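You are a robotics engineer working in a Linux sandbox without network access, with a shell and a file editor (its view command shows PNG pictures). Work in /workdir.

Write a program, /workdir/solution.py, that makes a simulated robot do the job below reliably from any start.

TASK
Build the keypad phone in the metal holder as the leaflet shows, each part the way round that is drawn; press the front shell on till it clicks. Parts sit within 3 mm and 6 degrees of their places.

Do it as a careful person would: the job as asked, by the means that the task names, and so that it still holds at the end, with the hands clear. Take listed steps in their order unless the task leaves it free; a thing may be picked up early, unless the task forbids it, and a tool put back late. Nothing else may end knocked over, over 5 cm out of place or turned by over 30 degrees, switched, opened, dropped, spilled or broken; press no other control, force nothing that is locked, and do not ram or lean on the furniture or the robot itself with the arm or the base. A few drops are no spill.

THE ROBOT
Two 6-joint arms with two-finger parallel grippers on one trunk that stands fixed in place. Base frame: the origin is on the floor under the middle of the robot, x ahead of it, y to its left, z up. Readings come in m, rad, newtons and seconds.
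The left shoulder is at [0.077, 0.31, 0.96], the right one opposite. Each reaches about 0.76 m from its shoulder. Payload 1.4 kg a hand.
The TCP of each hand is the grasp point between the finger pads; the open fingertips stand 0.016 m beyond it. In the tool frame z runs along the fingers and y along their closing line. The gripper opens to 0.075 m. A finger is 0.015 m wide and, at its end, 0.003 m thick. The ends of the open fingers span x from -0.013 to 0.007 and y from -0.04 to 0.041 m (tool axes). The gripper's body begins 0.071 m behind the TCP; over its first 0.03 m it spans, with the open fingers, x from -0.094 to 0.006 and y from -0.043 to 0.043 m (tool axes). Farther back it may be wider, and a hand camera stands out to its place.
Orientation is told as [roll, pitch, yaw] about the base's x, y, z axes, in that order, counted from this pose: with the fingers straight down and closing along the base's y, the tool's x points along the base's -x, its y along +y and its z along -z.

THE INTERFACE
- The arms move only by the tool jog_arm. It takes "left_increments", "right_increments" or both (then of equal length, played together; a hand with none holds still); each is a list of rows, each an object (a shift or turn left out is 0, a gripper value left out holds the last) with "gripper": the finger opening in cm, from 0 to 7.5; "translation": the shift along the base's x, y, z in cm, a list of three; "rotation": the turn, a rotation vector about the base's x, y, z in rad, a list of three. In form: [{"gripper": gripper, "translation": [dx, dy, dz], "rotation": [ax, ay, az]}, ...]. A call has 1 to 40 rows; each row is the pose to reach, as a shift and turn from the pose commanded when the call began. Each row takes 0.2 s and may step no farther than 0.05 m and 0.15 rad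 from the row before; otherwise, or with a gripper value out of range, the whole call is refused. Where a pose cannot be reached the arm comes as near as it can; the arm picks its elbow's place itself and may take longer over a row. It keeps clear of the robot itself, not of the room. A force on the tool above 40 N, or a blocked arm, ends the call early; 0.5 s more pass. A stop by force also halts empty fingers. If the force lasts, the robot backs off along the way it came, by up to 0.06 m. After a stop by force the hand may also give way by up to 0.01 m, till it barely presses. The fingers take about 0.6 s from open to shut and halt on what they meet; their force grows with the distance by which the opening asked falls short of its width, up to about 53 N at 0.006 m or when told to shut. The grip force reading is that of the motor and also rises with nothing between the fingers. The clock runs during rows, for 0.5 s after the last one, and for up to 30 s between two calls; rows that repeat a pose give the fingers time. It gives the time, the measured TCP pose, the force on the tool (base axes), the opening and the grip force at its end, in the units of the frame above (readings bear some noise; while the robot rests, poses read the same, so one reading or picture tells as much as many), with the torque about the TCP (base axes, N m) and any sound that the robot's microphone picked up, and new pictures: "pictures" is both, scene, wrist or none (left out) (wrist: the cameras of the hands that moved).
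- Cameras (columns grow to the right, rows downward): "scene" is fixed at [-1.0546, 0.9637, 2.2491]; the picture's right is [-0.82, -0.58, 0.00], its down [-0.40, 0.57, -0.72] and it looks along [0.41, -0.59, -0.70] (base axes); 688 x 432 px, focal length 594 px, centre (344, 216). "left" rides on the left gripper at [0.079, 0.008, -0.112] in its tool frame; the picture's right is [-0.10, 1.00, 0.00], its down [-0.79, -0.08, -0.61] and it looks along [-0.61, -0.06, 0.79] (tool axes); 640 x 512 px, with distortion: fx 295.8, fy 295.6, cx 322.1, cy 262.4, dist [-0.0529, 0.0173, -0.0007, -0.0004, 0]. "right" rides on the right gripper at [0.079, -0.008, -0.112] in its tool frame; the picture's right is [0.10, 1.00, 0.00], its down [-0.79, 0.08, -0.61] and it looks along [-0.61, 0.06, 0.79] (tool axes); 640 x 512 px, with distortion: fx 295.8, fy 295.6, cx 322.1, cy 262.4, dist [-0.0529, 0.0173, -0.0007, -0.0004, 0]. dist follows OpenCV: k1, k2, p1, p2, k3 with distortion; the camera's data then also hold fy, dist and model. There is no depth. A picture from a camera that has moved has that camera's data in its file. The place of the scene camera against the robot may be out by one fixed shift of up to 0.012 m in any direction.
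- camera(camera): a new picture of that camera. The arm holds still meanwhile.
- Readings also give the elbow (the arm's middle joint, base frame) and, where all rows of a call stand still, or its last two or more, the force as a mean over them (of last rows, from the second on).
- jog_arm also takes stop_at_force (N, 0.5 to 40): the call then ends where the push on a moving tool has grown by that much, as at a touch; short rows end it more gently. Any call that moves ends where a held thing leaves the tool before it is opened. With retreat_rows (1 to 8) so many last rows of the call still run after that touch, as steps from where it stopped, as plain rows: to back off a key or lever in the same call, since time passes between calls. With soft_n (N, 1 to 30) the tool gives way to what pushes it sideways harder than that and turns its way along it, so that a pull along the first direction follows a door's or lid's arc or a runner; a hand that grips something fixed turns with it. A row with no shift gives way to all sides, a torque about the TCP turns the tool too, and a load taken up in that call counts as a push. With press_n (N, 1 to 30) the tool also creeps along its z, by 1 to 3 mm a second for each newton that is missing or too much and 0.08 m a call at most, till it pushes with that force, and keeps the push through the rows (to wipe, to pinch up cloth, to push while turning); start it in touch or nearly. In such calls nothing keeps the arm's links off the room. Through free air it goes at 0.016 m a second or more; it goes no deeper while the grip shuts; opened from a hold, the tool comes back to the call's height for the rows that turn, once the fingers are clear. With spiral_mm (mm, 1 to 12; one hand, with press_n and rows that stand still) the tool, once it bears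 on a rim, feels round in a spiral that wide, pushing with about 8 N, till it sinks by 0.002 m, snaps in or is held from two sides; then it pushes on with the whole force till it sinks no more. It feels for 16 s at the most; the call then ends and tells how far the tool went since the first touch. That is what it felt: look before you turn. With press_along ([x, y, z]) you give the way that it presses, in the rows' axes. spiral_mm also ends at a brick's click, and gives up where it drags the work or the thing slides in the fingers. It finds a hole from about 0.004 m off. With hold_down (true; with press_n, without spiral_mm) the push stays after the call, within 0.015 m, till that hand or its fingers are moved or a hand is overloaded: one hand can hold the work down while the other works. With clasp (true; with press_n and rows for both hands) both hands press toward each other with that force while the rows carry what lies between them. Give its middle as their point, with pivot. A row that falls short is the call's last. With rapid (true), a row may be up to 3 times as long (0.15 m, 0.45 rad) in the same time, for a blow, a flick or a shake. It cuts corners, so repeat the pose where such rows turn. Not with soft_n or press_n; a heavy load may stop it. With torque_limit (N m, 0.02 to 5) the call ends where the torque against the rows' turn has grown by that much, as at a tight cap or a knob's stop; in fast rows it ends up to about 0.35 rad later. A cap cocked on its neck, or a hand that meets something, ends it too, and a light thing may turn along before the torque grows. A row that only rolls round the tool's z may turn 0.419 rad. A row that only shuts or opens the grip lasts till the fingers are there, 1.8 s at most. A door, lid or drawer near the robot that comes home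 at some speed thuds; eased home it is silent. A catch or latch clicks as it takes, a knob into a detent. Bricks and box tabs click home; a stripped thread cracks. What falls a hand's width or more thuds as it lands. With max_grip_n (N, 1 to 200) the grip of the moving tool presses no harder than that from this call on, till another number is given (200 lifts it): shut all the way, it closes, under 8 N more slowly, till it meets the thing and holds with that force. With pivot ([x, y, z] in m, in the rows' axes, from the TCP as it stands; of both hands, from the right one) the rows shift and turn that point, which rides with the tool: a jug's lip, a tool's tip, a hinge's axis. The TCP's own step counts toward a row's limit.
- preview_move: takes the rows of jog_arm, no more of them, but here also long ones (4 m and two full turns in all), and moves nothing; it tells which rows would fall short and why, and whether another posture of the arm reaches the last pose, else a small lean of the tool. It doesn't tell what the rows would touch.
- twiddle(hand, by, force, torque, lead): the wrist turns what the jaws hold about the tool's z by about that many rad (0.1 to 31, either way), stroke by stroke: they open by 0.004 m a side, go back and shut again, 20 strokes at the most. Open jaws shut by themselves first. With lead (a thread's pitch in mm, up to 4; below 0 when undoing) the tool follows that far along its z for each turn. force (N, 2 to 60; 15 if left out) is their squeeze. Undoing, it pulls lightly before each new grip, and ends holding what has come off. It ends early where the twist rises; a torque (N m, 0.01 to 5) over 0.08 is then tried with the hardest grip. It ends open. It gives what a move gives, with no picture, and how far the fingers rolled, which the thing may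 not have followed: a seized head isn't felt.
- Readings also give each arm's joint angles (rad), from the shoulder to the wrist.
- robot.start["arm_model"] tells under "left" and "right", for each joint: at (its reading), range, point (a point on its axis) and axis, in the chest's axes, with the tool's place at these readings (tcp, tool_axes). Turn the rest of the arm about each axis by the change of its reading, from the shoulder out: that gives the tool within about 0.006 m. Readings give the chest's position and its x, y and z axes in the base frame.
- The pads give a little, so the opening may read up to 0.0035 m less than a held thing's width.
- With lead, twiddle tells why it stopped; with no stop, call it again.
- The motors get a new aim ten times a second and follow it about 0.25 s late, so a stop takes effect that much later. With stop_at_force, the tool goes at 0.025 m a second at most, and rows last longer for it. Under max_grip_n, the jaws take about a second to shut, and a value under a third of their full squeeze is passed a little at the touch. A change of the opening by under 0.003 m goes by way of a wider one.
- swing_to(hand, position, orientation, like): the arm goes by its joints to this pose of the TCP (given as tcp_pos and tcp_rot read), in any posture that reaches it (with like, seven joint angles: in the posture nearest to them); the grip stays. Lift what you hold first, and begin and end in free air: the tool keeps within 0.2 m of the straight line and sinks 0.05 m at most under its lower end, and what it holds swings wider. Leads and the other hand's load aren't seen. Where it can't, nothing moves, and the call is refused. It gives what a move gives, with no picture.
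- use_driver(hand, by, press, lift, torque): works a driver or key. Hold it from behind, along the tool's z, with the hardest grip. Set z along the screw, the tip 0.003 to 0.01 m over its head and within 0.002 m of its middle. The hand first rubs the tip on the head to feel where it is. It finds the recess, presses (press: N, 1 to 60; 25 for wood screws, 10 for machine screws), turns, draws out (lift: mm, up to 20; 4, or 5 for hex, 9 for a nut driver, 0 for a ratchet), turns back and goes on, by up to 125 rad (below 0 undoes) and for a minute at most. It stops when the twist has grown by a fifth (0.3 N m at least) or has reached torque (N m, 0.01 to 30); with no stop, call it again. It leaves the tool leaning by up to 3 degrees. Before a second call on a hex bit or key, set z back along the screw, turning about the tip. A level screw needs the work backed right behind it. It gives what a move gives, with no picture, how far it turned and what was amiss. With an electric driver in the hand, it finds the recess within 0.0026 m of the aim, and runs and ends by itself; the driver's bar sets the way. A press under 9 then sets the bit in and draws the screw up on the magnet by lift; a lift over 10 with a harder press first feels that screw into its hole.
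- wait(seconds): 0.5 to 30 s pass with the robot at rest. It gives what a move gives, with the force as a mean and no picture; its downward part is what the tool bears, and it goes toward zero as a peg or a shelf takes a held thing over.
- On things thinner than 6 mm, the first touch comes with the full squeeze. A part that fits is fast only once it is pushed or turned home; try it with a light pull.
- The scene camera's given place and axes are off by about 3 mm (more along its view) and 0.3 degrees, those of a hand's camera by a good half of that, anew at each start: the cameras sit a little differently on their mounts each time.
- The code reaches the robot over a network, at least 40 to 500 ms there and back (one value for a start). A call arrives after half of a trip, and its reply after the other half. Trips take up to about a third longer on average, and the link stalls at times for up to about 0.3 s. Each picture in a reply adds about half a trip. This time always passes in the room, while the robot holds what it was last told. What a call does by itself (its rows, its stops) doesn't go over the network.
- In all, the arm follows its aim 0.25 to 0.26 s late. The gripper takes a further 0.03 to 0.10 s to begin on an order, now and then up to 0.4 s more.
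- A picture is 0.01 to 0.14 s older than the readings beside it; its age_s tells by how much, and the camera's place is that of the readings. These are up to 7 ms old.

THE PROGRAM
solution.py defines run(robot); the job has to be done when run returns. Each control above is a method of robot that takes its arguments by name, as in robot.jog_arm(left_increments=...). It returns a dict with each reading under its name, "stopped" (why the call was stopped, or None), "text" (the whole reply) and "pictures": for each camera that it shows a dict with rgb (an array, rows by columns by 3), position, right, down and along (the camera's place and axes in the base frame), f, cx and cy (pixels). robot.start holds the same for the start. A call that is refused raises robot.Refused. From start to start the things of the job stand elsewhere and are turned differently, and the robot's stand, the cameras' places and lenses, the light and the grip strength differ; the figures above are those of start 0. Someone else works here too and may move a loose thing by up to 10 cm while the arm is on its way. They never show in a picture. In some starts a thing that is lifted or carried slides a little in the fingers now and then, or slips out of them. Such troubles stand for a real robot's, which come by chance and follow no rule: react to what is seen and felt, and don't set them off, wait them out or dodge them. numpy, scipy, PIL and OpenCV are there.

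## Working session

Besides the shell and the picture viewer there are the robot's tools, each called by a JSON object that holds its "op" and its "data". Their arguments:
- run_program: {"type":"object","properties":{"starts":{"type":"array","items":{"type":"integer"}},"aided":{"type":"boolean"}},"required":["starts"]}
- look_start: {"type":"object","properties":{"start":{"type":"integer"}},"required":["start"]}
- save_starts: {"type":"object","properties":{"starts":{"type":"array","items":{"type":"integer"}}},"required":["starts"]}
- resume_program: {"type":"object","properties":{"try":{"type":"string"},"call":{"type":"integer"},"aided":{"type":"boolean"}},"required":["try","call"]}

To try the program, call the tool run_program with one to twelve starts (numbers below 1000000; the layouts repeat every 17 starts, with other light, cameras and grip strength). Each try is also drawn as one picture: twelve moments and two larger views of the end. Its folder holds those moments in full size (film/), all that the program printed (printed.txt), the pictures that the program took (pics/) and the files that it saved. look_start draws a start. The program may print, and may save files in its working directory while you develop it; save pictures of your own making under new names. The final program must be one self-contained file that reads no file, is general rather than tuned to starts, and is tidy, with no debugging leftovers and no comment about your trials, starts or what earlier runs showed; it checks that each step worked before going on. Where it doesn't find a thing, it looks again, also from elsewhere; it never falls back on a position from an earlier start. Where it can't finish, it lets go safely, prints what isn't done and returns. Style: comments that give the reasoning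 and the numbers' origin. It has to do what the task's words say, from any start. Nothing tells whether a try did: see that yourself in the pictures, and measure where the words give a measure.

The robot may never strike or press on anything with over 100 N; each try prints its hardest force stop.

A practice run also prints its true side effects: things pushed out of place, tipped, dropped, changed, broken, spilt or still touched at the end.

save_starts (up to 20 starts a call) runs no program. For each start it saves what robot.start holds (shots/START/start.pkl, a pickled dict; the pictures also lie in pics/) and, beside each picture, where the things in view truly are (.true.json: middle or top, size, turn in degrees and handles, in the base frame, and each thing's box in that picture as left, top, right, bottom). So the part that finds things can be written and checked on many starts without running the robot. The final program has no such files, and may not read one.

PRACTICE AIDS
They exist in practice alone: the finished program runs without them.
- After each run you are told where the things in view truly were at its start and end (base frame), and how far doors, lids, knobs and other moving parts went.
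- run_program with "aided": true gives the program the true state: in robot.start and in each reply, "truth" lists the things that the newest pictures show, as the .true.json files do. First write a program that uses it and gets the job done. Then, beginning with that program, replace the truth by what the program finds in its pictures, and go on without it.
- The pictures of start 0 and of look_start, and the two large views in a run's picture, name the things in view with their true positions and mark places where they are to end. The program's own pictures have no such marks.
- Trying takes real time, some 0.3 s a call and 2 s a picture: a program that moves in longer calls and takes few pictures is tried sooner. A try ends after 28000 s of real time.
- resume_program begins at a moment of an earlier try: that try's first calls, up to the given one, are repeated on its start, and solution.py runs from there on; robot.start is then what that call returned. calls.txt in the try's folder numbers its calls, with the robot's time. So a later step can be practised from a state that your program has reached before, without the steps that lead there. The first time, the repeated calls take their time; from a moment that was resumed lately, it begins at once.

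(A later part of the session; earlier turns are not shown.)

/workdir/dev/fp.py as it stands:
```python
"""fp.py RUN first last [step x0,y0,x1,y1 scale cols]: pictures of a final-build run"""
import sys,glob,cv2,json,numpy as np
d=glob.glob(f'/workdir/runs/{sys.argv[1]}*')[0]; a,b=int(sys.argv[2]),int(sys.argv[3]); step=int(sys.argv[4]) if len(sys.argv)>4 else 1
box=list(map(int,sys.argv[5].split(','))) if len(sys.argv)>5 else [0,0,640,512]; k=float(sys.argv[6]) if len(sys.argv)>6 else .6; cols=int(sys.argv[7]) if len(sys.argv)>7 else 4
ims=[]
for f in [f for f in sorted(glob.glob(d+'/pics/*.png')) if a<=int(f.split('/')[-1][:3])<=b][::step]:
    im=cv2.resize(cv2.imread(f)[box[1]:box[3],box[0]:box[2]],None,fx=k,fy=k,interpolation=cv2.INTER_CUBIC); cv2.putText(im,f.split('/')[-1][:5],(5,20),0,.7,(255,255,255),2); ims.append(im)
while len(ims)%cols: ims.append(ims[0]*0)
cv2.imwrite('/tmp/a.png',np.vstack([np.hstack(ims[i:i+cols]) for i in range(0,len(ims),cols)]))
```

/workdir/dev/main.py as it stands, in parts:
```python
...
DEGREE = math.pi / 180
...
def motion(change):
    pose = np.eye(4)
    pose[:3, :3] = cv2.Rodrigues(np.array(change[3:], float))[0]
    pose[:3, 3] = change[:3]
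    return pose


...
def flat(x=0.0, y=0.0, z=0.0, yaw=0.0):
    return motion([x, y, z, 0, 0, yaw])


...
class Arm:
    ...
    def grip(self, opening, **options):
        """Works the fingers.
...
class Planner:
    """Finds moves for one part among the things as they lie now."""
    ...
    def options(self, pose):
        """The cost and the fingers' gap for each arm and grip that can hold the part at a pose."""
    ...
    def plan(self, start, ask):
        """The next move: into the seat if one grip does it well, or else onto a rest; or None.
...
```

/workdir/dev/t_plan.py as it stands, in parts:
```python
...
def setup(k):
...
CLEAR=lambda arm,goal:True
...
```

```bash
cd /workdir; cat src/e_world.py; python dev/fp.py 067_start153 174 197
```

```text
# --------------------------------------------------------------------------
# What is where.
# --------------------------------------------------------------------------

class Thing:
    def __init__(self, name, shape, height=STAND, lying=(6, 2)):
        self.name, self.shape = name, shape
        self.height = height         # where its underside is expected,
        self.lying = lying           # and how sure that and its levelness are (mm, degrees)
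        self.estimate = None         # its pose in the room, or in the hand that holds it
        self.known = self.is_newly_found = False
        self.hand = None
        self.fit = None              # the fit that confirmed it in the last picture


class World:
    def __init__(self, robot, things):
        self.kalman = Filter()
        self.arms = [Arm(robot, side, self.kalman) for side in ('left', 'right')]
        self.things = things
        for thing in things:
            thing.estimate = self.kalman.add(np.eye(4), np.eye(6))
        self.arm = self.picture = None       # the newest picture, and whose it is

    def locate(self, thing):
        pose, rows = thing.estimate.value, self.kalman.rows(thing.estimate)
        if thing.hand is None:
            return pose, rows
        tool, tool_rows = thing.hand.tool()
        return tool @ pose, rows + adjoint(inv(pose)) @ tool_rows

    def pose(self, thing):
        return self.locate(thing)[0]

    def relative(self, base, thing):
        """A thing's pose and rows in the axes of a (pose, rows) pair."""
        pose, rows = self.locate(thing)
        pose = inv(base[0]) @ pose
        return pose, rows - adjoint(inv(pose)) @ base[1]

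    def hand_over(self, thing, hand):
        """From now on the thing moves with this hand; with None, it stays where it is."""
        self.kalman.recast(thing.estimate, *(self.relative(hand.tool(), thing) if hand else self.locate(thing)))
        thing.hand = hand

    def turn(self, thing, yaw):
        """Counts a thing's axes as turned, where it looks the same so."""
        self.kalman.recast(thing.estimate, thing.estimate.value @ flat(yaw=yaw),
                           adjoint(flat(yaw=-yaw)) @ self.kalman.rows(thing.estimate))

    def centre(self, part, grip):
        """Closing fingers push a part into their middle and turn it flat against them."""
        into_part = adjoint(inv(part.estimate.value))
        self.kalman.loosen(part.estimate, into_part @ np.diag([0.5, 3, 0.4, 0.05, 0.015, 0.1]) ** 2 @ into_part.T)
        squeeze = into_part @ np.diag([50, 0.15, 50, 0.015, 1, 0.008]) ** 2 @ into_part.T
        self.kalman.update(lambda: (part.estimate.value, self.kalman.rows(part.estimate)),
                           inv(grip), inv(squeeze), np.zeros(6))

    def pin(self, thing, base, place, play):
        """Takes in that a thing is at a place on a base, within a play (a covariance)."""
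        self.kalman.update(lambda: self.relative(self.locate(base), thing), place, inv(play), np.zeros(6))

    def neighbours(self, pose, distance, but):
        return [thing for thing in self.things if thing.known and thing is not but and
                norm((self.pose(thing) - pose)[:2, 3]) < distance + norm(thing.shape.size[:2]) / 2]

    def visibility(self, thing, pose, alone=False):
        """A function that tells which of the thing's edge points the newest picture shows."""
        camera, shape = self.arm.camera()[0], thing.shape
        screens = [(gripper_solids(self.arm.opening), self.arm.mount.value, 1.5), (BEAM, camera, 1.5)]
        for other in () if alone else self.neighbours(camera @ pose, norm(shape.size[:2]) / 2 + 50, thing):
            screens.append((other.shape.solids, inv(self.pose(other)) @ camera, 0.4))

        def visible(pose):
            points = mapped(pose, shape.points)
            shown = shape.facing(inv(pose)[:3, 3]) & self.picture.covers(points)
            points *= 1 - 2 / norm(points, axis=1, keepdims=True)    # clear of what it lies on
            for solids, frame, margin in screens:
                shown[shown] = ~hidden(solids, frame[:3, 3], mapped(frame, points[shown]), margin)
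            return np.flatnonzero(shown)
        return visible

    def fit_floor(self, shape, pose):
        """The errors of a fit that no number of edge points averages away."""
        distance, size = norm(pose[:3, 3]), norm(shape.size[:2])
        blur = 0.25 * distance / self.picture.focal[0]
        ray = pose[:3, 3] @ pose[:3, :3] / distance
        floor = np.diag([blur] * 3 + [2.5 * blur / size] * 3) ** 2
        # A small thing's size in the picture errs alike every time, so it tells little of its distance.
        floor[:3, :3] += np.outer(ray, ray) * ((1.5 + (45 / size) ** 2) * blur * distance / size) ** 2
        return floor

    def take_in(self, fit, shape, predict):
        soften = inv(np.eye(6) + fit.weights @ self.fit_floor(shape, fit.pose))
        self.kalman.update(predict, fit.pose, soften @ fit.weights, soften @ fit.pull)

    def fit_known(self, thing, leeway=0):
        """A known thing's fit where it is expected, or None."""
        expected, rows = self.relative(self.arm.camera(), thing)
        if norm(expected[:3, 3]) > 330 + thing.shape.size[1]:
            return None
        doubt = self.kalman.doubt(rows) + leeway
        held = thing.hand is not None        # then it lies in the fingers' shadow
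        fit = self.picture.fit(thing.shape, expected, doubt + self.fit_floor(thing.shape, expected),
                               self.visibility(thing, expected), lenient=held)
        if not fit or len(fit.found) < 10 or fit.cost > 25:
            return None
        # The fewer edges there are to check, the more of them must be found.
        if fit.share < (0.35 if held else 0.45 if len(fit.found) > 80 else 0.58):
            return None
        # Sought more than some 9 mm around, a few edges may fit anything.
        return fit if np.trace(doubt[:2, :2]) < 2 * 3 ** 2 or self.plausible(thing, fit) else None

    def track(self, thing, leeway=0, least=0):
        """Confirms a known thing; with leeway (a covariance), also if it has moved that much."""
        fit = self.fit_known(thing, leeway)
        if not fit or fit.share < least:
            return False
        self.kalman.loosen(thing.estimate, leeway)
        self.take_in(fit, thing.shape, lambda: self.relative(self.arm.camera(), thing))
        thing.fit = fit
        return True

    def retrace(self, thing, leeways, least=0):
        """Confirms a thing with that leeway which gives the best fit."""
        fits = [(fit.merit, k) for k, leeway in enumerate(leeways) if (fit := self.fit_known(thing, leeway))]
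        return bool(fits) and self.track(thing, leeways[max(fits)[1]], least)

    def agree(self, fits, a, b):
        """Whether two things' fits lie to each other as their estimates do."""
        pose, rows = self.relative(self.locate(a), b)
        doubt = self.kalman.doubt(rows)
        for thing, carry in ((a, adjoint(inv(pose))), (b, np.eye(6))):
            fit = fits[thing]
            blur = inv(fit.weights + inv(spread(30, 30, 10, 10))) + self.fit_floor(thing.shape, fit.pose)
            doubt = doubt + carry @ blur @ carry.T
        error = twist(inv(fits[a].pose @ pose) @ fits[b].pose)
        return error @ inv(doubt) @ error < 30       # chance exceeds this once in 25000 with six unknowns

    def track_all(self):
        """Gives how many of the large things in view are confirmed, less how many are not."""
        things = [thing for thing in self.things if thing.known and thing.hand in (None, self.arm)]
        fits = {thing: fit for thing in things if (fit := self.fit_known(thing))}
        # The first fit pins the camera down for the others. A thing that was moved
        # would mislead, so it is the clearest of those that most others agree with.
        ranks = {a: (sum(self.agree(fits, a, b) for b in fits), fits[a].merit) for a in fits}
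        balance = 0
        for thing in sorted(things, key=lambda thing: ranks.get(thing, (0, 0)), reverse=True):
            pose = self.relative(self.arm.camera(), thing)[0]
            if self.track(thing):
                balance += not thing.shape.is_small
            elif norm(pose[:3, 3]) < 300 and len(self.visibility(thing, pose)(pose)) > 80:
                balance -= not thing.shape.is_small
        return balance

    def look(self, arm):
        """Takes in the picture that came with the arm's last move."""
        self.arm, self.picture = arm, Picture(arm.reply['pictures'][arm.side])
        for thing in self.things:
            thing.fit = None
        if self.track_all() < -1:        # then it is the arm that is misjudged
            print('RECAL', arm.robot.n)  #D
            for thing in self.things:
                thing.fit = None
            self.kalman.loosen(arm.errors, ARM_ERRORS / 2)
            self.track_all()

    def calibrate(self):
        """The open fingers in the picture tell how the camera sits on the hand."""
        mount, shape = self.arm.mount, fingers_shape(self.arm.opening)

        def predict():
            return inv(mount.value), -adjoint(mount.value) @ self.kalman.rows(mount)
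        expected, rows = predict()
        doubt = self.kalman.doubt(rows) + self.fit_floor(shape, expected)
        fit = self.picture.fit(shape, expected, doubt, lambda pose: np.arange(len(shape.points)))
        if fit and fit.share > 0.7:
            self.take_in(fit, shape, predict)

    def plausible(self, thing, fit):
        """Whether a fit is good enough to take for the thing, found anew."""
        shape = thing.shape
        facing = shape.facing(inv(fit.pose)[:3, 3])
        facing, found = (np.bincount(shape.group[which], minlength=len(shape.groups)) for which in (facing, fit.found))
        needed = np.minimum(10, 0.3 * facing)

        def colours(points):
            return sample(self.picture.log, self.picture.project(mapped(fit.pose, points)))

        def colour(points):
            return np.median(colours(points), 0)

        if thing.name == 'holder':       # with its strip covered, a bare other end tells the way round
            turned = fit.pose @ flat(yaw=math.pi)
            in_view = (shape.group[self.visibility(thing, turned)(turned)] == 1).mean() > 0.1
            if in_view and np.abs(np.diff(colours(np.array([(x, 73, 0) for x in range(-22, 23, 4)])))).max() < 0.3:
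                needed[1:] = 0, 16
        if (min(fit.shares.values()) < 0.4 or (found < needed).any()
                or len(fit.shown) < min(90, 0.55 * facing.sum()) or fit.cost > 20):
            return False
        if shape.is_small:
            # Any clutter gives so short an outline some edges: the mark and the colour must fit too.
            marks = fit.shown[shape.group[fit.shown] == 1]
            around, within = (colour(shape.points[marks] + out * shape.outward[marks]) for out in (1, -1.4))
            if thing.name == 'motor' and np.diff(within - around).min() < 0.08:
                return False             # its mark is blue, unlike the holder's screws
            return fit.share + fit.shares.get('mark', 0) > 1.45 and norm(np.diff(around) + shape.tint) < 0.3
        if thing.name == 'keypad':       # the mended phone has the same keys in a green shell
            if colour(np.array([(x, y, 4) for x in (-22.5, 22.5) for y in range(-20, 21, 5)])) @ CUES['green'] > 0.2:
                return False
        return fit.share > 0.68

    def seek(self, thing, within=lambda pose: True):
        """Searches the whole of the newest picture for a thing."""
        camera, camera_rows = self.arm.camera()
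        shape, picture = thing.shape, self.picture
        blocked = np.zeros(picture.rgb.shape[:2], np.float32)
        for side in (-1, 1):
            finger = np.r_[FINGER_POINTS, [(x, y, -60) for x in (9, -60) for y in (0, 26)]]
            finger = (finger + [0, self.arm.opening / 2, 0]) * [1, side, 1]
            pixels = picture.project(mapped(inv(self.arm.mount.value), finger))
            cv2.fillConvexPoly(blocked, cv2.convexHull(pixels.astype(np.int32)), 1)
        blocked = cv2.dilate(blocked, np.ones((7, 7)))
        prior = spread(15, *thing.lying, 15)
        best = None
        for pose in filter(within, picture.proposals(shape, camera, thing.height, blocked)):
            fits = []
            # An outline looks the same either way round, so both ways compete.
            for yaw in (0, math.pi) if shape.turns == 1 else (0,):
                expected = inv(camera) @ pose @ flat(yaw=yaw)
                unsure = self.kalman.doubt(adjoint(inv(expected)) @ camera_rows)
                # The proposal is where the picture shows the thing, whatever its distance.
                ray = expected[:3, 3] @ expected[:3, :3] / norm(expected[:3, 3])
                scope = spread(0.4 + norm(shape.size) / 80, 0.1, thing.lying[1] / 2, 3)
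                scope[:3, :3] += np.outer(ray, ray) * (thing.lying[0] ** 2 + unsure[2, 2]) / 2
                scope[3:5, 3:5] += unsure[3:5, 3:5]
                # A small part may lie higher than expected, on what would otherwise hide it.
                visible = self.visibility(thing, expected, alone=shape.is_small)
                fits.append(picture.fit(shape, expected, prior + unsure, visible, scope))
            fit = max(filter(None, fits), key=lambda fit: fit.merit, default=None)
            # Of a part that the picture's border or a finger cuts, a corner would fit several ways round.
            whole = fit and (shape.size[0] > 80 or len(self.visibility(thing, fit.pose, alone=True)(fit.pose))
                             > 0.85 * shape.facing(inv(fit.pose)[:3, 3]).sum())
            if whole and self.plausible(thing, fit) and (best is None or fit.merit > best.merit):
                best = fit
            if best and best.share > 0.85 and len(best.found) > 90:
                break
        if best is None:
            return False
        found = camera @ best.pose
        self.kalman.reset(thing.estimate, flat(*found[:2, 3], thing.height, yaw_of(found)), prior)
        thing.known = thing.is_newly_found = True
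        thing.hand, thing.fit = None, best
        self.take_in(best, shape, lambda: self.relative(self.arm.camera(), thing))
        return True
```

View /tmp/a.png

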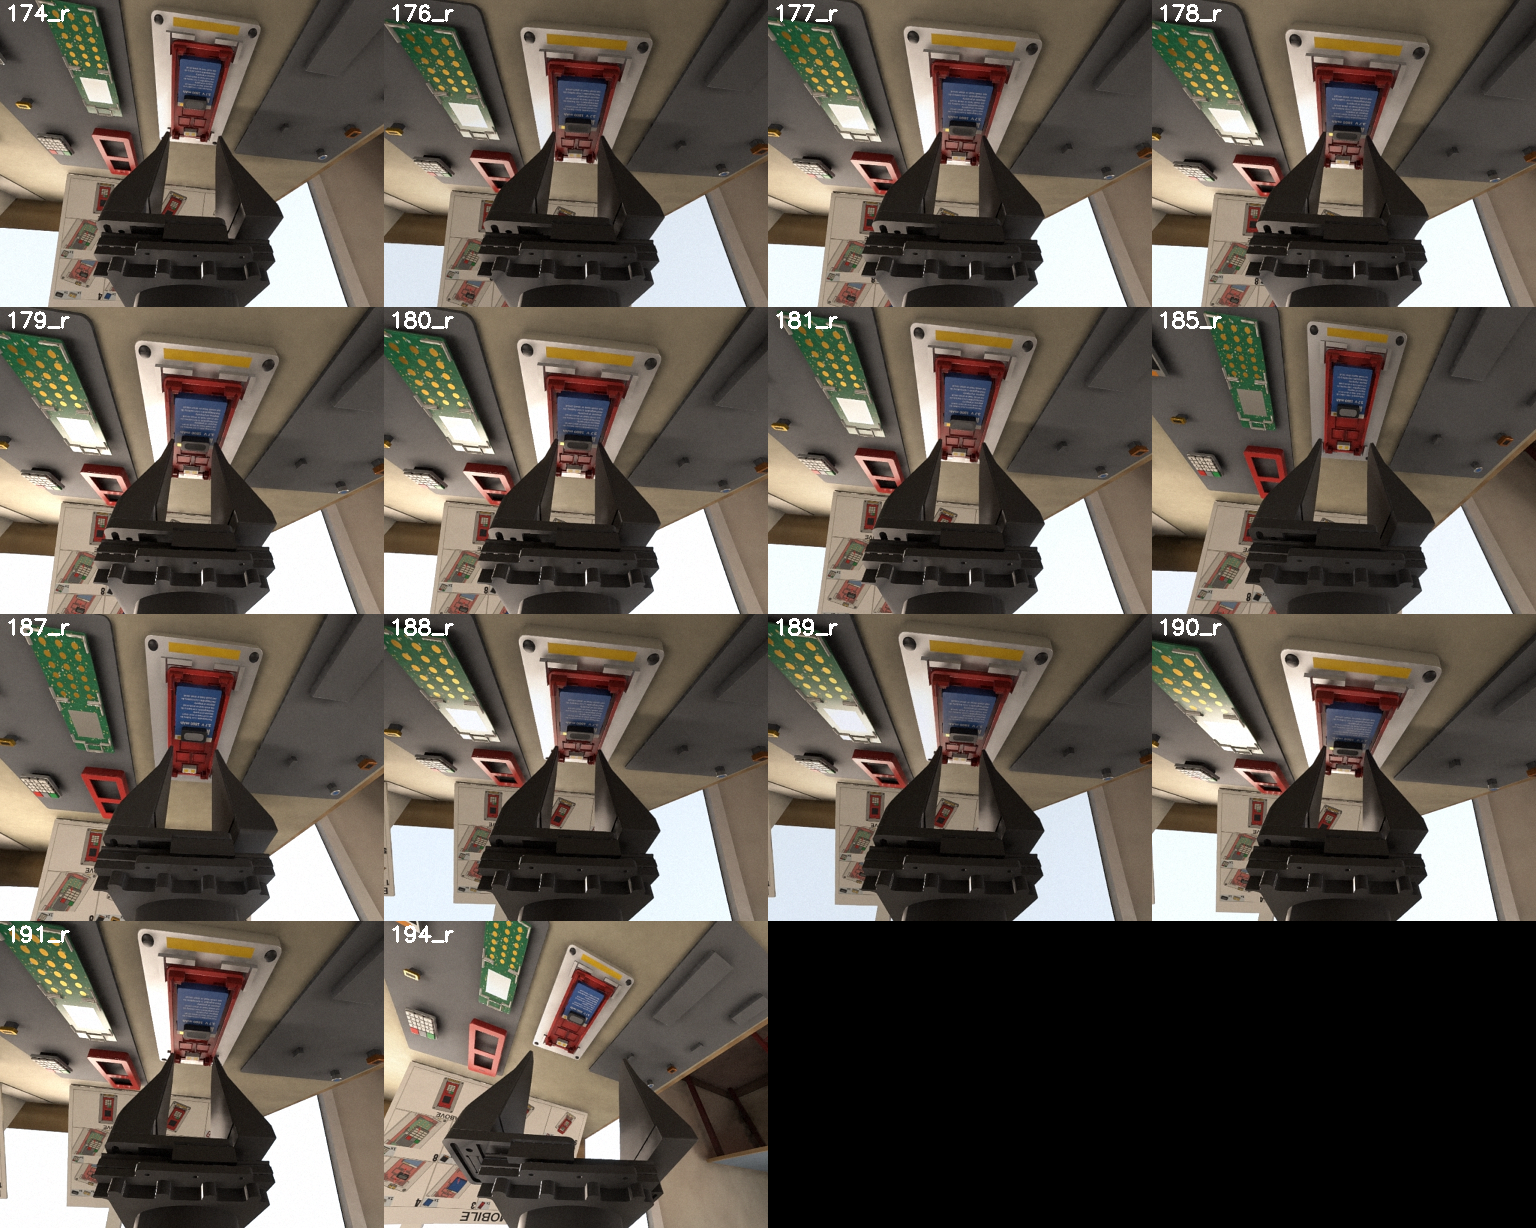

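```bash
cd /workdir; ls runs/067_start153 | head; grep -n "" runs/067_start153/calls.txt | sed -n '165,260p' | cut -c1-220
```

```text
calls.txt
film
film.png
pics
printed.txt
solution.py
165:165 496.5 s preview_move
166:166 499.7 s jog_arm
167:167 504.4 s preview_move
168:168 504.5 s preview_move
169:169 507.9 s jog_arm
170:170 512.5 s preview_move
171:171 512.6 s preview_move
172:172 516.0 s jog_arm
173:173 520.8 s preview_move
174:174 520.9 s preview_move
175:175 524.1 s jog_arm
176:176 528.9 s preview_move
177:177 529.0 s preview_move
178:178 532.2 s jog_arm
179:179 537.1 s preview_move
180:180 537.2 s preview_move
181:181 540.4 s jog_arm
182:182 544.9 s preview_move
183:183 545.0 s preview_move
184:184 548.2 s jog_arm
185:185 553.2 s preview_move
186:186 553.3 s preview_move
187:187 556.7 s jog_arm
188:188 568.0 s jog_arm
```

```bash
cd /workdir; ls runs/067_start153/pics/*.png | xargs -n1 basename | tr '\n' ' '; python dev/fp.py 067_start153 174 200 1 260,150,400,290 2.7 4
```

```text
000_left.png 000_right.png 000_scene.png 004_left.png 009_left.png 012_left.png 016_left.png 021_right.png 024_right.png 027_right.png 037_right.png 039_right.png 040_right.png 042_right.png 043_right.png 045_right.png 049_right.png 050_right.png 052_right.png 053_right.png 057_right.png 062_left.png 064_left.png 065_left.png 066_left.png 068_left.png 071_left.png 072_left.png 074_left.png 075_left.png 076_left.png 080_left.png 082_left.png 086_left.png 087_left.png 089_left.png 090_left.png 093_left.png 096_left.png 098_left.png 099_left.png 100_left.png 103_left.png 106_left.png 110_left.png 112_left.png 113_left.png 114_left.png 115_left.png 119_left.png 120_left.png 121_left.png 123_left.png 124_left.png 125_left.png 126_left.png 128_left.png 129_left.png 130_left.png 131_left.png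 134_left.png 137_left.png 141_left.png 142_left.png 143_left.png 145_left.png 146_left.png 147_left.png 148_left.png 151_left.png 153_left.png 154_left.png 155_left.png 156_left.png 157_left.png 159_left.png 160_left.png 161_left.png 162_left.png 163_left.png 165_left.png 166_left.png 169_left.png 174_right.png 176_right.png 177_right.png 178_right.png 179_right.png 180_right.png 181_right.png 185_right.png 187_right.png 188_right.png 189_right.png 190_right.png 191_right.png 194_right.png 198_right.png 201_right.png 204_right.png 207_right.png 211_right.png 214_right.png 217_right.png 221_right.png 224_right.png 227_right.png 
```

View /tmp/a.png

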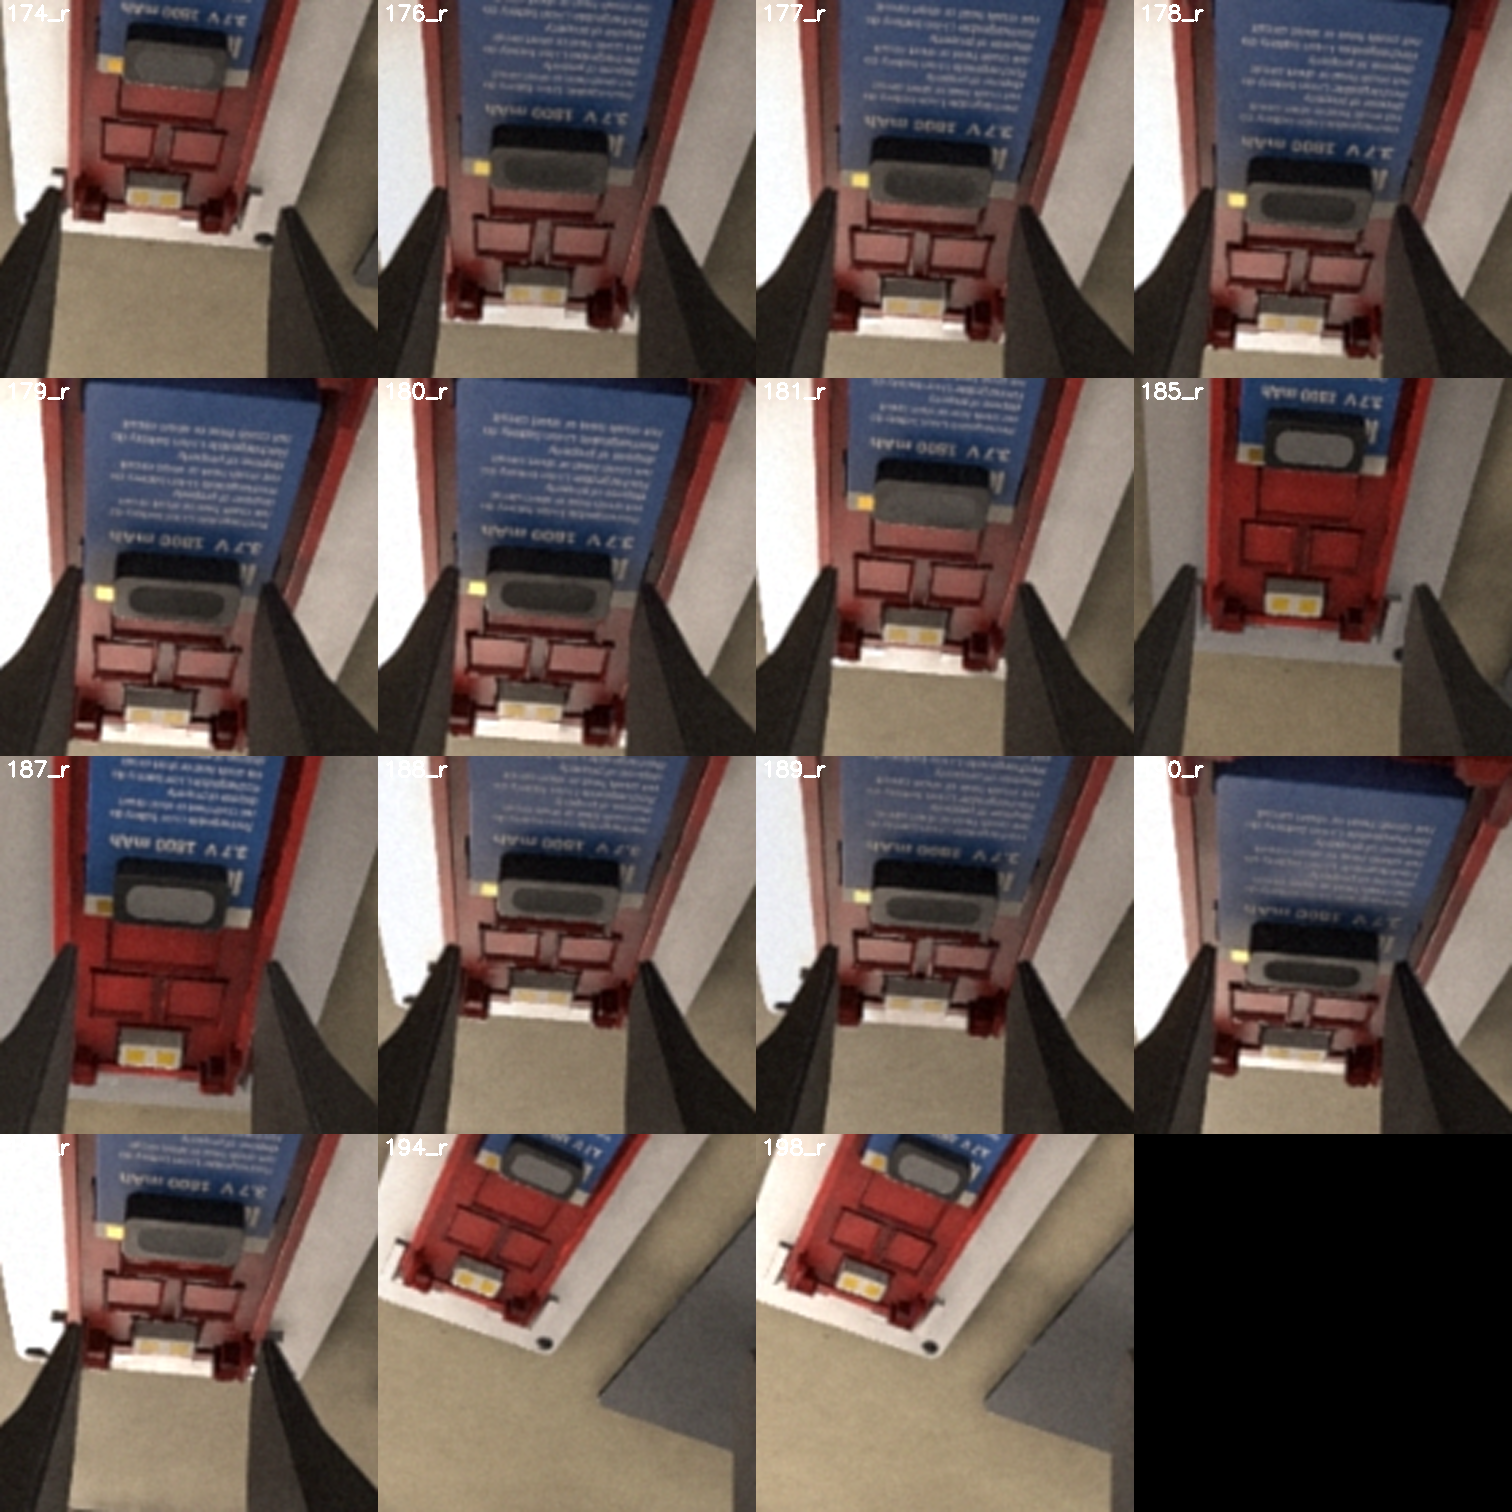

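```bash
cd /workdir; python dev/fp.py 067_start153 141 169 1 250,150,390,290 2.2 5; cat runs/067_start153/pics/194_right.json | head -c 900
```

```text
{"position": [0.3647, -0.0667, 0.9696], "right": [-0.4528, 0.8905, -0.0443], "down": [0.4738, 0.2826, 0.8341], "along": [0.7552, 0.3567, -0.5498], "f": 295.8, "cx": 322.1, "cy": 262.4, "fy": 295.6, "dist": [-0.0529, 0.0173, -0.0007, -0.0004, 0], "model": "radial", "age_s": 0.042}
```

View /tmp/a.png

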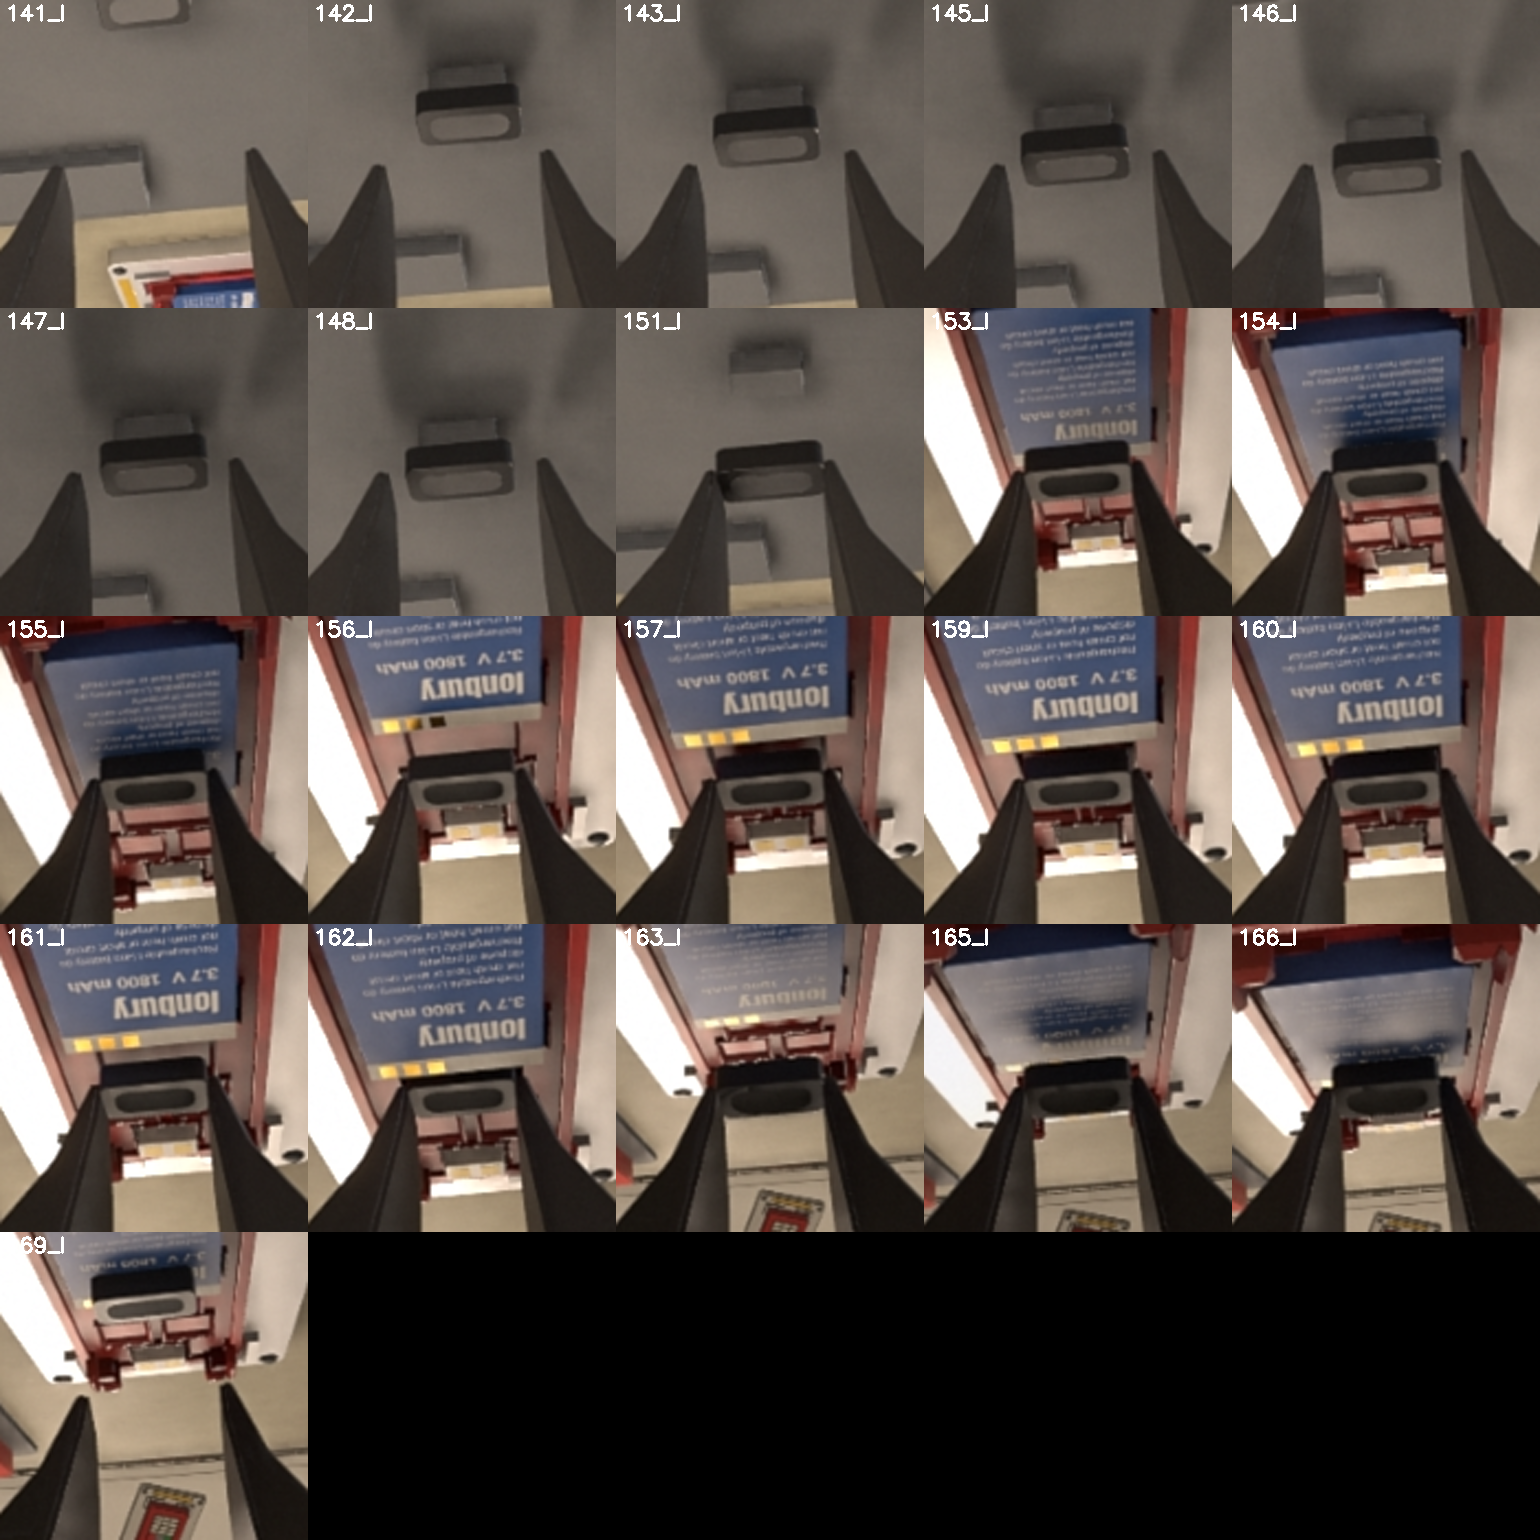

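```bash
cd /workdir; cat dev/t_plan.py; cat dev/mk.sh; sed -n 1,243p src/b_shapes.py | grep -n -A22 "def battery_shape\|def speaker_shape\|def board_shape\|def rear_shape\|^TABLE\|^STAND" | head -150; ls shots | tr '\n' ' '
```

```text
"""t_plan.py [layouts]: the moves that the planner would choose, from true poses"""
import sys,os; from replay import *; import dbg; from dbg import *
class R:
    class Refused(Exception): pass
def things(k):
    T={}
    for f in glob.glob(f'/workdir/shots/{k}/pics/*.true.json'):
        for t in json.load(open(f))['things']: T[NAMES.get(t['name'],t['name'])]=t
    return T
def setup(k):
    r=R(); r.start=pickle.load(open(f'/workdir/shots/{k}/start.pkl','rb')); r.n=0; job=Job(r); w=job.world; T=things(k)
    def put(t,p): t.estimate.value=p; t.known=True
    def pose(n,z): t=T[n]; return flat(1000*t['centre'][0],1000*t['centre'][1],z,(t['yaw']-(0))*DEGREE)
    m=T['mended phone']['centre'] if 'mended phone' in T else None
    b=T['brown mailer left inner wall']['centre'] if m is None else None
    put(job.holder,flat(1000*m[0]+50,1000*m[1]+340,PLATE,-math.pi/2) if m else flat(1000*b[0]+50,1000*b[1]+461,PLATE,-math.pi/2))
    P={p.name:p for p in job.parts}
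    for mat,n in zip(job.mats,('torch','keypad')):
        put(mat,pose(n,STAND)@flat(yaw=-math.pi/2*(n=='torch'))@inv(P[n].home[1]))
    for p in job.parts:
        turn={'battery':2,'display':2,'torch':1,'loudspeaker':1}.get(p.name,0)
        put(p,pose(p.name,MAT if p is job.front else 1000*T[p.name]['centre'][2]-6) if p in(job.rear,job.front) else w.pose(p.home[0])@p.home[1]@flat(yaw=turn*math.pi/2))
    def is_clear(arm,goal):
        return CLEAR(arm,goal)

    return job
CLEAR=lambda arm,goal:True
if __name__=='__main__':
  for k in map(int,sys.argv[1:]) if sys.argv[1:] else range(17):
    job=setup(k); w=job.world; out=[]
    for p in job.parts:
        s=''
        for i in range(4):
            start=w.pose(p); m=Planner(w,p).plan(start,CLEAR)
            if m is None: s+=' NONE'; break
            end=w.pose(m.base)@m.place; e=[m.arm.chain.inverse(raised(x@m.grip.pose,5))[2] for x in(start,end)]
            s+=f' {m.arm.side[0]}{round(m.grip.lean/DEGREE)}/{min(e):.2f}'+('' if m.cost<6 else f'({m.cost:.0f})'); p.estimate.value=end
            if m.seating: break
        p.estimate.value=w.pose(p.parent)@p.seats[0]; out.append(p.name[:3]+s)
    print(k,w.pose(job.holder)[:2,3].round(),' |'.join(out),flush=True)
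#!/bin/bash
# main.py: the clean program; solution.py: the same with debug lines and the recorder
# mk.sh [final | RUN PART [extra.py]]
cd /workdir; cat src/*.py dev/addon.py > dev/dbg.py; cat src/*.py | grep -v '#D$' > dev/main.py
if [ "$1" = final ]; then cp dev/main.py solution.py
elif [ -n "$1" ]; then f=$(ls /workdir/runs/$1*/cp_$2.pkl); sed "s#^RESUME = None#RESUME = '$f'#" dev/dbg.py > solution.py; grep "^CP $(echo $2 | tr _ ' ')" $(dirname $f)/notes.txt; [ -n "$3" ] && cat dev/$3 >> solution.py
else cp dev/dbg.py solution.py; fi
python -c "import ast;ast.parse(open('solution.py').read());ast.parse(open('dev/main.py').read())"
6:TABLE = 740.0            # heights in the base frame: the bench,
7-MAT = TABLE + 4          # the grey mats on it,
8-PLATE = TABLE + 10       # the holder's plate
9:STAND = MAT + 8          # and the narrow stands that the parts lie on
10-
11-# An edge is known by the mix of log(R, G, B) that is greater on its inner side.
12-# Logarithms make this independent of brightness and colour cast.
13-CUES = {
14-    'red': (1, -1, 0), 'green': (-1, 1, 0), 'blue': (-1, 0, 1), 'yellow': (.5, .5, -1),
15-    'light': (.33, .33, .33), 'dark': (-.33, -.33, -.33), 'metal': (-1, -.5, 1.5),
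16-    'mat': (-1, -.6, .8), 'navy': (-1, -.4, .7), 'lit red': (2, 0, 0), 'shaded red': (-2, 0, 0),
17-}
18-# Where a side wall faces the camera its foot is the edge that shows; where it
19-# faces away, its top. Printed marks show from everywhere.
20-MARK, TOP, FOOT = range(3)
21-
22-
23-class Shape:
24-    """Points along a thing's edges, and the solids that it fills."""
25-
26-    def __init__(self, width, length, height, turns=1, pitch=2.0, tint=None):
27-        self.size = np.array([width, length, height])
28-        self.is_small = tint is not None
29-        self.tint = tint         # of a small part's top around its mark: log(R / G) and log(G / B)
30-        self.turns = turns       # how many ways round it looks the same
31-        self.pitch = pitch
--
99:def rear_shape():
100-    shape = Shape(52, 122, 3.5)      # height of the rim; the corner posts stand higher
101-    for s in (-1, 1):
102-        for z, kind, side, end in ((3.5, TOP, 46, 13), (0, FOOT, 56, 21)):
103-            shape.line((s * 26.15, -side, z), (s * 26.15, side, z), (s, 0, 0), 'red', kind, 'outline')
104-            shape.line((-end, s * 61.1, z), (end, s * 61.1, z), (0, s, 0), 'red', kind, 'outline')
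105-        shape.line((s * 22.6, -46, 3.5), (s * 22.6, 46, 3.5), (-s, 0, 0), 'lit red', MARK, 'rim')
106-        shape.line((-13, s * 57.75, 3.5), (13, s * 57.75, 3.5), (0, -s, 0), 'lit red', MARK, 'rim')
107-    for pocket in ((0, 14.1, 24.6, 13.6), (-9.5, 32.1, 12.6, 12.6), (9.5, 32.1, 12.6, 12.6),
108-                   (0, 48.15, 16.6, 8.6)):
109-        shape.ring(rectangle(*pocket), 1.2, 'shaded red', FOOT, 'pockets', hole=True)
110-    shape.screens = [prism(rectangle(sx * 20, sy * 54, 10, 13), 3.5, 12) for sx, sy in QUADRANTS]
111-    shape.solids = shape.screens + [prism(rectangle(0, 0, 52, 122), 0, 3.7)]
112-    return shape.finish()
113-
114-
115-def front_shape():
116-    shape = Shape(52, 122, 12.8)
117-    shape.block(rectangle(0, 0, 51.9, 121.9, 4), 0, 12.8, 'red')
118-    shape.ring(rectangle(0, 22.15, 31.9, 34.8), 12.8, 'red', TOP, 'screen window', hole=True)
119-    shape.ring(rectangle(0, -29.1, 34.3, 44.2), 12.8, 'red', TOP, 'key window', hole=True)
120-    shape.ring(rectangle(0, 49.45, 12.1, 1.9), 12.8, 'red', MARK, 'outline', hole=True)     # the slot
121-    return shape.finish()
--
124:def board_shape():
125-    shape = Shape(40.7, 110.6, 1.25)
126-    for z, kind in ((1.25, TOP), (0, FOOT)):     # the stretches that are free of guides
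127-        for s in (-1, 1):
128-            for a, b in ((-42, -17), (8, 31)):
129-                shape.line((s * 20.35, a, z), (s * 20.35, b, z), (s, 0, 0), 'green', kind, 'outline')
130-            shape.line((s * 11, 55.3, z), (s * 19, 55.3, z), (0, 1, 0), 'green', kind, 'outline')
131-        shape.line((-7, -55.3, z), (7, -55.3, z), (0, -1, 0), 'green', kind, 'outline')
132-    shape.ring(rectangle(0, 21.1, 26.2, 30.25), 1.25, 'green', MARK, 'outline', hole=True)     # the shield
133-    for column, row in itertools.product((-1, 0, 1), range(6)):
134-        shape.ring(circle(10.9 * column, -9.36 - 7.51 * row, 2.2, 6), 1.25, 'red', MARK, 'dots')
135-    shape.solids = [prism(rectangle(0, 0, 40.7, 110.6), 0, 1.25),
136-                    prism(rectangle(0, 49.5, 16, 9), 1.25, 2.8)]
137-    return shape.finish()
138-
139-
140:def battery_shape():
141-    shape = Shape(36, 52, 6.7)
142-    shape.ring(rectangle(0, -2.7, 36.15, 47), 6.7, 'blue', TOP, 'outline', skip=1)
143-    shape.ring(rectangle(0, 0, 36.15, 52.4), 0, 'blue', FOOT, 'outline')
144-    shape.line((-18, 20.8, 6.7), (18, 20.8, 6.7), (0, 1, 0), 'blue', MARK, 'strip')
145-    shape.ring(rectangle(0, 23.5, 36.15, 5.4), 6.7, 'light', MARK, 'strip', skip=3)
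146-    for x in (4.03, 9.06, 14.09):
147-        shape.ring(rectangle(x, 23.6, 3.2, 3.5), 6.7, 'yellow', MARK, 'strip')
148-    shape.solids = [prism(rectangle(0, 0, 36, 52), 0, 6.7)]
149-    return shape.finish()
150-
151-
152-def display_shape():
153-    shape = Shape(34.7, 43, 4.5)
154-    shape.block(rectangle(0, 0, 34.7, 43), 0, 4.5, 'light', foot=False)
155-    shape.ring(rectangle(0, 2.45, 32, 35.5), 4.5, 'dark', MARK, 'screen')
156-    shape.ring(rectangle(0, -19.13, 22.1, 4.75), 4.5, 'yellow', MARK, 'flex')
157-    return shape.finish()
158-
159-
160-def keypad_shape():
161-    shape = Shape(36, 46, 4.2)       # height of the base; the keys stand on it
162-    shape.block(rectangle(0, 0, 36.05, 46.15, 2), 0, 4.2, 'light')
--
184:def speaker_shape():
185-    return small_shape((24, 13, 6.8), 2.5, 2, (0.05, 0.05), 'dark', [rectangle(0, 0, 18.7, 8.3, 4)], 'light')
186-
187-
188-def torch_shape():
189-    lamps = [rectangle(x, 0, 4.95, 4.95) for x in (-4, 4)]
190-    return small_shape((16.2, 8.3, 6.7), 0, 2, (0.1, 0.15), 'light', lamps, 'yellow')
191-
192-
193-def lens_shape():
194-    return small_shape((12, 12, 6.8), 0, 4, (0.4, 0.5), 'yellow', [rectangle(0, 0, 7.05, 7.05)], 'dark')
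195-
196-
197-def motor_shape():
198-    shape = Shape(12, 12, 6.8, turns=4, tint=(0.05, 0.05))       # its side is a mirror and shows no edge
199-    shape.ring(circle(0, 0, 5.7, 24), 6.6, 'light', MARK, 'outline')
200-    shape.ring(circle(0, 0, 3.5, 20), 6.9, 'navy', MARK, 'mark')
201-    shape.solids = [prism(circle(0, 0, 6, 12), 0, 6.8)]
202-    return shape.finish()
203-
204-
205-def earpiece_shape():
206-    return small_shape((14, 7, 4.8), 0, 2, (0.2, 0.6), 'yellow', [rectangle(0, 0, 9, 3.05)], 'dark')
0 1 10 11 12 13 14 15 16 2 3 4 5 6 7 8 9 
```

```bash
cd /workdir; cat src/a_geometry.py | sed -n 1,116p
```

```text
"""Assemble the keypad phone in its holder.

The arms are read to a few millimetres and degrees, but the pockets leave 0.3 mm
of play and about 1 mm of chamfer. So every part is steered by sight: edge models
of all things are fitted to the hand cameras' pictures, one Kalman filter holds
the things' poses together with the arms' errors, and each approach is repeated
until the picture shows that it is right. Lengths are in mm, angles in rad.
"""
import contextlib
import functools
import itertools
import math

import cv2
import numpy as np
from scipy.spatial import ConvexHull
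from scipy.spatial.transform import Rotation

inv = np.linalg.inv
norm = np.linalg.norm
DEGREE = math.pi / 180


class Failure(Exception):
    """A step could not be done."""


# --------------------------------------------------------------------------
# Poses are 4 x 4 matrices. A small change of one is a twist (shift, turn) in
# its own axes.
# --------------------------------------------------------------------------

def motion(change):
    pose = np.eye(4)
    pose[:3, :3] = cv2.Rodrigues(np.array(change[3:], float))[0]
    pose[:3, 3] = change[:3]
    return pose


def twist(pose):
    return np.r_[pose[:3, 3], Rotation.from_matrix(pose[:3, :3]).as_rotvec()]


def flat(x=0.0, y=0.0, z=0.0, yaw=0.0):
    return motion([x, y, z, 0, 0, yaw])


def yaw_of(pose):
    return math.atan2(pose[1, 0], pose[0, 0])


def tilt_of(pose):
    return math.acos(min(1.0, pose[2, 2]))


def levelled(pose):
    return flat(*pose[:3, 3], yaw_of(pose))


def raised(pose, height):
    return flat(z=height) @ pose


def mapped(pose, points):
    return points @ pose[:3, :3].T + pose[:3, 3]


def adjoint(pose):
    """Takes twists from the axes of the pose into the axes it is given in."""
    turn = pose[:3, :3]
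    return np.block([[turn, np.cross(pose[:3, 3], turn.T).T], [np.zeros((3, 3)), turn]])


def spread(across, up, tilt, yaw):
    """Covariance of a pose from standard deviations in mm and degrees."""
    return np.diag(np.r_[across, across, up, np.array([tilt, tilt, yaw]) * DEGREE] ** 2)


def rectangle(x, y, width, length, radius=0.0):
    """Outline with rounded corners, anticlockwise from the lower right."""
    points = []
    for k, (sx, sy) in enumerate(((1, -1), (1, 1), (-1, 1), (-1, -1))):
        for angle in (np.linspace(0, 90, 5 if radius else 1) + 90 * (k - 1)) * DEGREE:
            points.append((x + sx * (width / 2 - radius) + radius * math.cos(angle),
                           y + sy * (length / 2 - radius) + radius * math.sin(angle)))
    return np.array(points)


def circle(x, y, radius, sides):
    """Polygon whose sides touch the circle."""
    angles = np.arange(sides) * 2 * math.pi / sides
    return [x, y] + radius / math.cos(math.pi / sides) * np.c_[np.cos(angles), np.sin(angles)]


def convex(points):
    """A convex solid, as rows (normal, offset) that are negative inside."""
    return np.unique(ConvexHull(points).equations.round(6), axis=0)


def prism(outline, bottom, top):
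    return convex([(*point, z) for point in outline for z in (bottom, top)])


def hidden(solids, eye, points, margin):
    """Which points lie behind one of the solids, grown by the margin."""
    result = np.zeros(len(points), bool)
    for solid in solids:
        closing = (points - eye) @ solid[:, :3].T
        closing[closing == 0] = 1e-9
        crossing = (margin - solid[:, 3] - solid[:, :3] @ eye) / closing
        enters = np.where(closing < 0, crossing, 0).max(1)
        leaves = np.where(closing > 0, crossing, 1).min(1)
        result |= enters < np.minimum(leaves, 1)
    return result
```

```bash
cd /workdir; cat > dev/t_tilt.py <<'EOF'
from t_plan import *
job=setup(0); w=job.world; P={p.name:p for p in job.parts}
for n in ('rear shell','battery','torch'):
    p=P[n]; p.estimate.value=w.pose(p.parent)@p.seats[0]; p.installed=True
sp=P['loudspeaker']; print(w.pose(job.holder)[:3,3], w.pose(P['battery'])[:3,3])
base=w.pose(P['battery'])@flat(1,17,6.7)
for dz,rx,ry in [(0,0,0),(-1,0,0),(-2,0,0),(-3,0,0),(3,0,0),(0,5,0),(0,-5,0),(0,10,0),(0,-10,0),(0,0,5),(0,0,-5),(0,0,10),(0,0,-10)]:
    pose=base@motion([0,0,dz,rx*DEGREE,ry*DEGREE,0]); sp.estimate.value=pose
    pl=Planner(w,sp); o=pl.options(pose); m=pl.plan(pose,CLEAR)
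    print(dz,rx,ry,len(o), m and (m.arm.side,round(m.grip.lean/DEGREE),m.grip.tip,m.base.name,round(m.cost,1)),flush=True)
EOF
cd dev; time python t_tilt.py
```

```text
[505. -20. 750.] [480.95 -20.   751.2 ]
0 0 0 47 ('right', 20, 2.9, 'rear shell', np.float64(1.6))
-1 0 0 48 ('right', 20, 2.9, 'rear shell', np.float64(1.6))
-2 0 0 48 ('right', 20, 2.9, 'rear shell', np.float64(1.6))
-3 0 0 24 ('right', 20, 3.6, 'rear shell', np.float64(2.0))
3 0 0 44 ('right', 20, 2.9, 'rear shell', np.float64(1.6))
0 5 0 56 ('right', 20, 2.9, 'rear shell', np.float64(1.5))
0 -5 0 34 ('right', 20, 2.9, 'rear shell', np.float64(2.1))
0 10 0 64 ('right', 20, 2.9, 'rear shell', np.float64(1.5))
0 -10 0 24 ('right', 25, 2.9, 'rear shell', np.float64(3.6))
0 0 5 46 ('right', 20, 2.9, 'rear shell', np.float64(1.6))
0 0 -5 46 ('right', 20, 2.9, 'rear shell', np.float64(1.6))
0 0 10 36 ('right', 20, 3.6, 'rear shell', np.float64(2.6))
0 0 -10 34 ('right', 25, 3.6, 'rear shell', np.float64(4.0))
real	0m10.898s
user	0m10.986s
sys	0m0.048s
```

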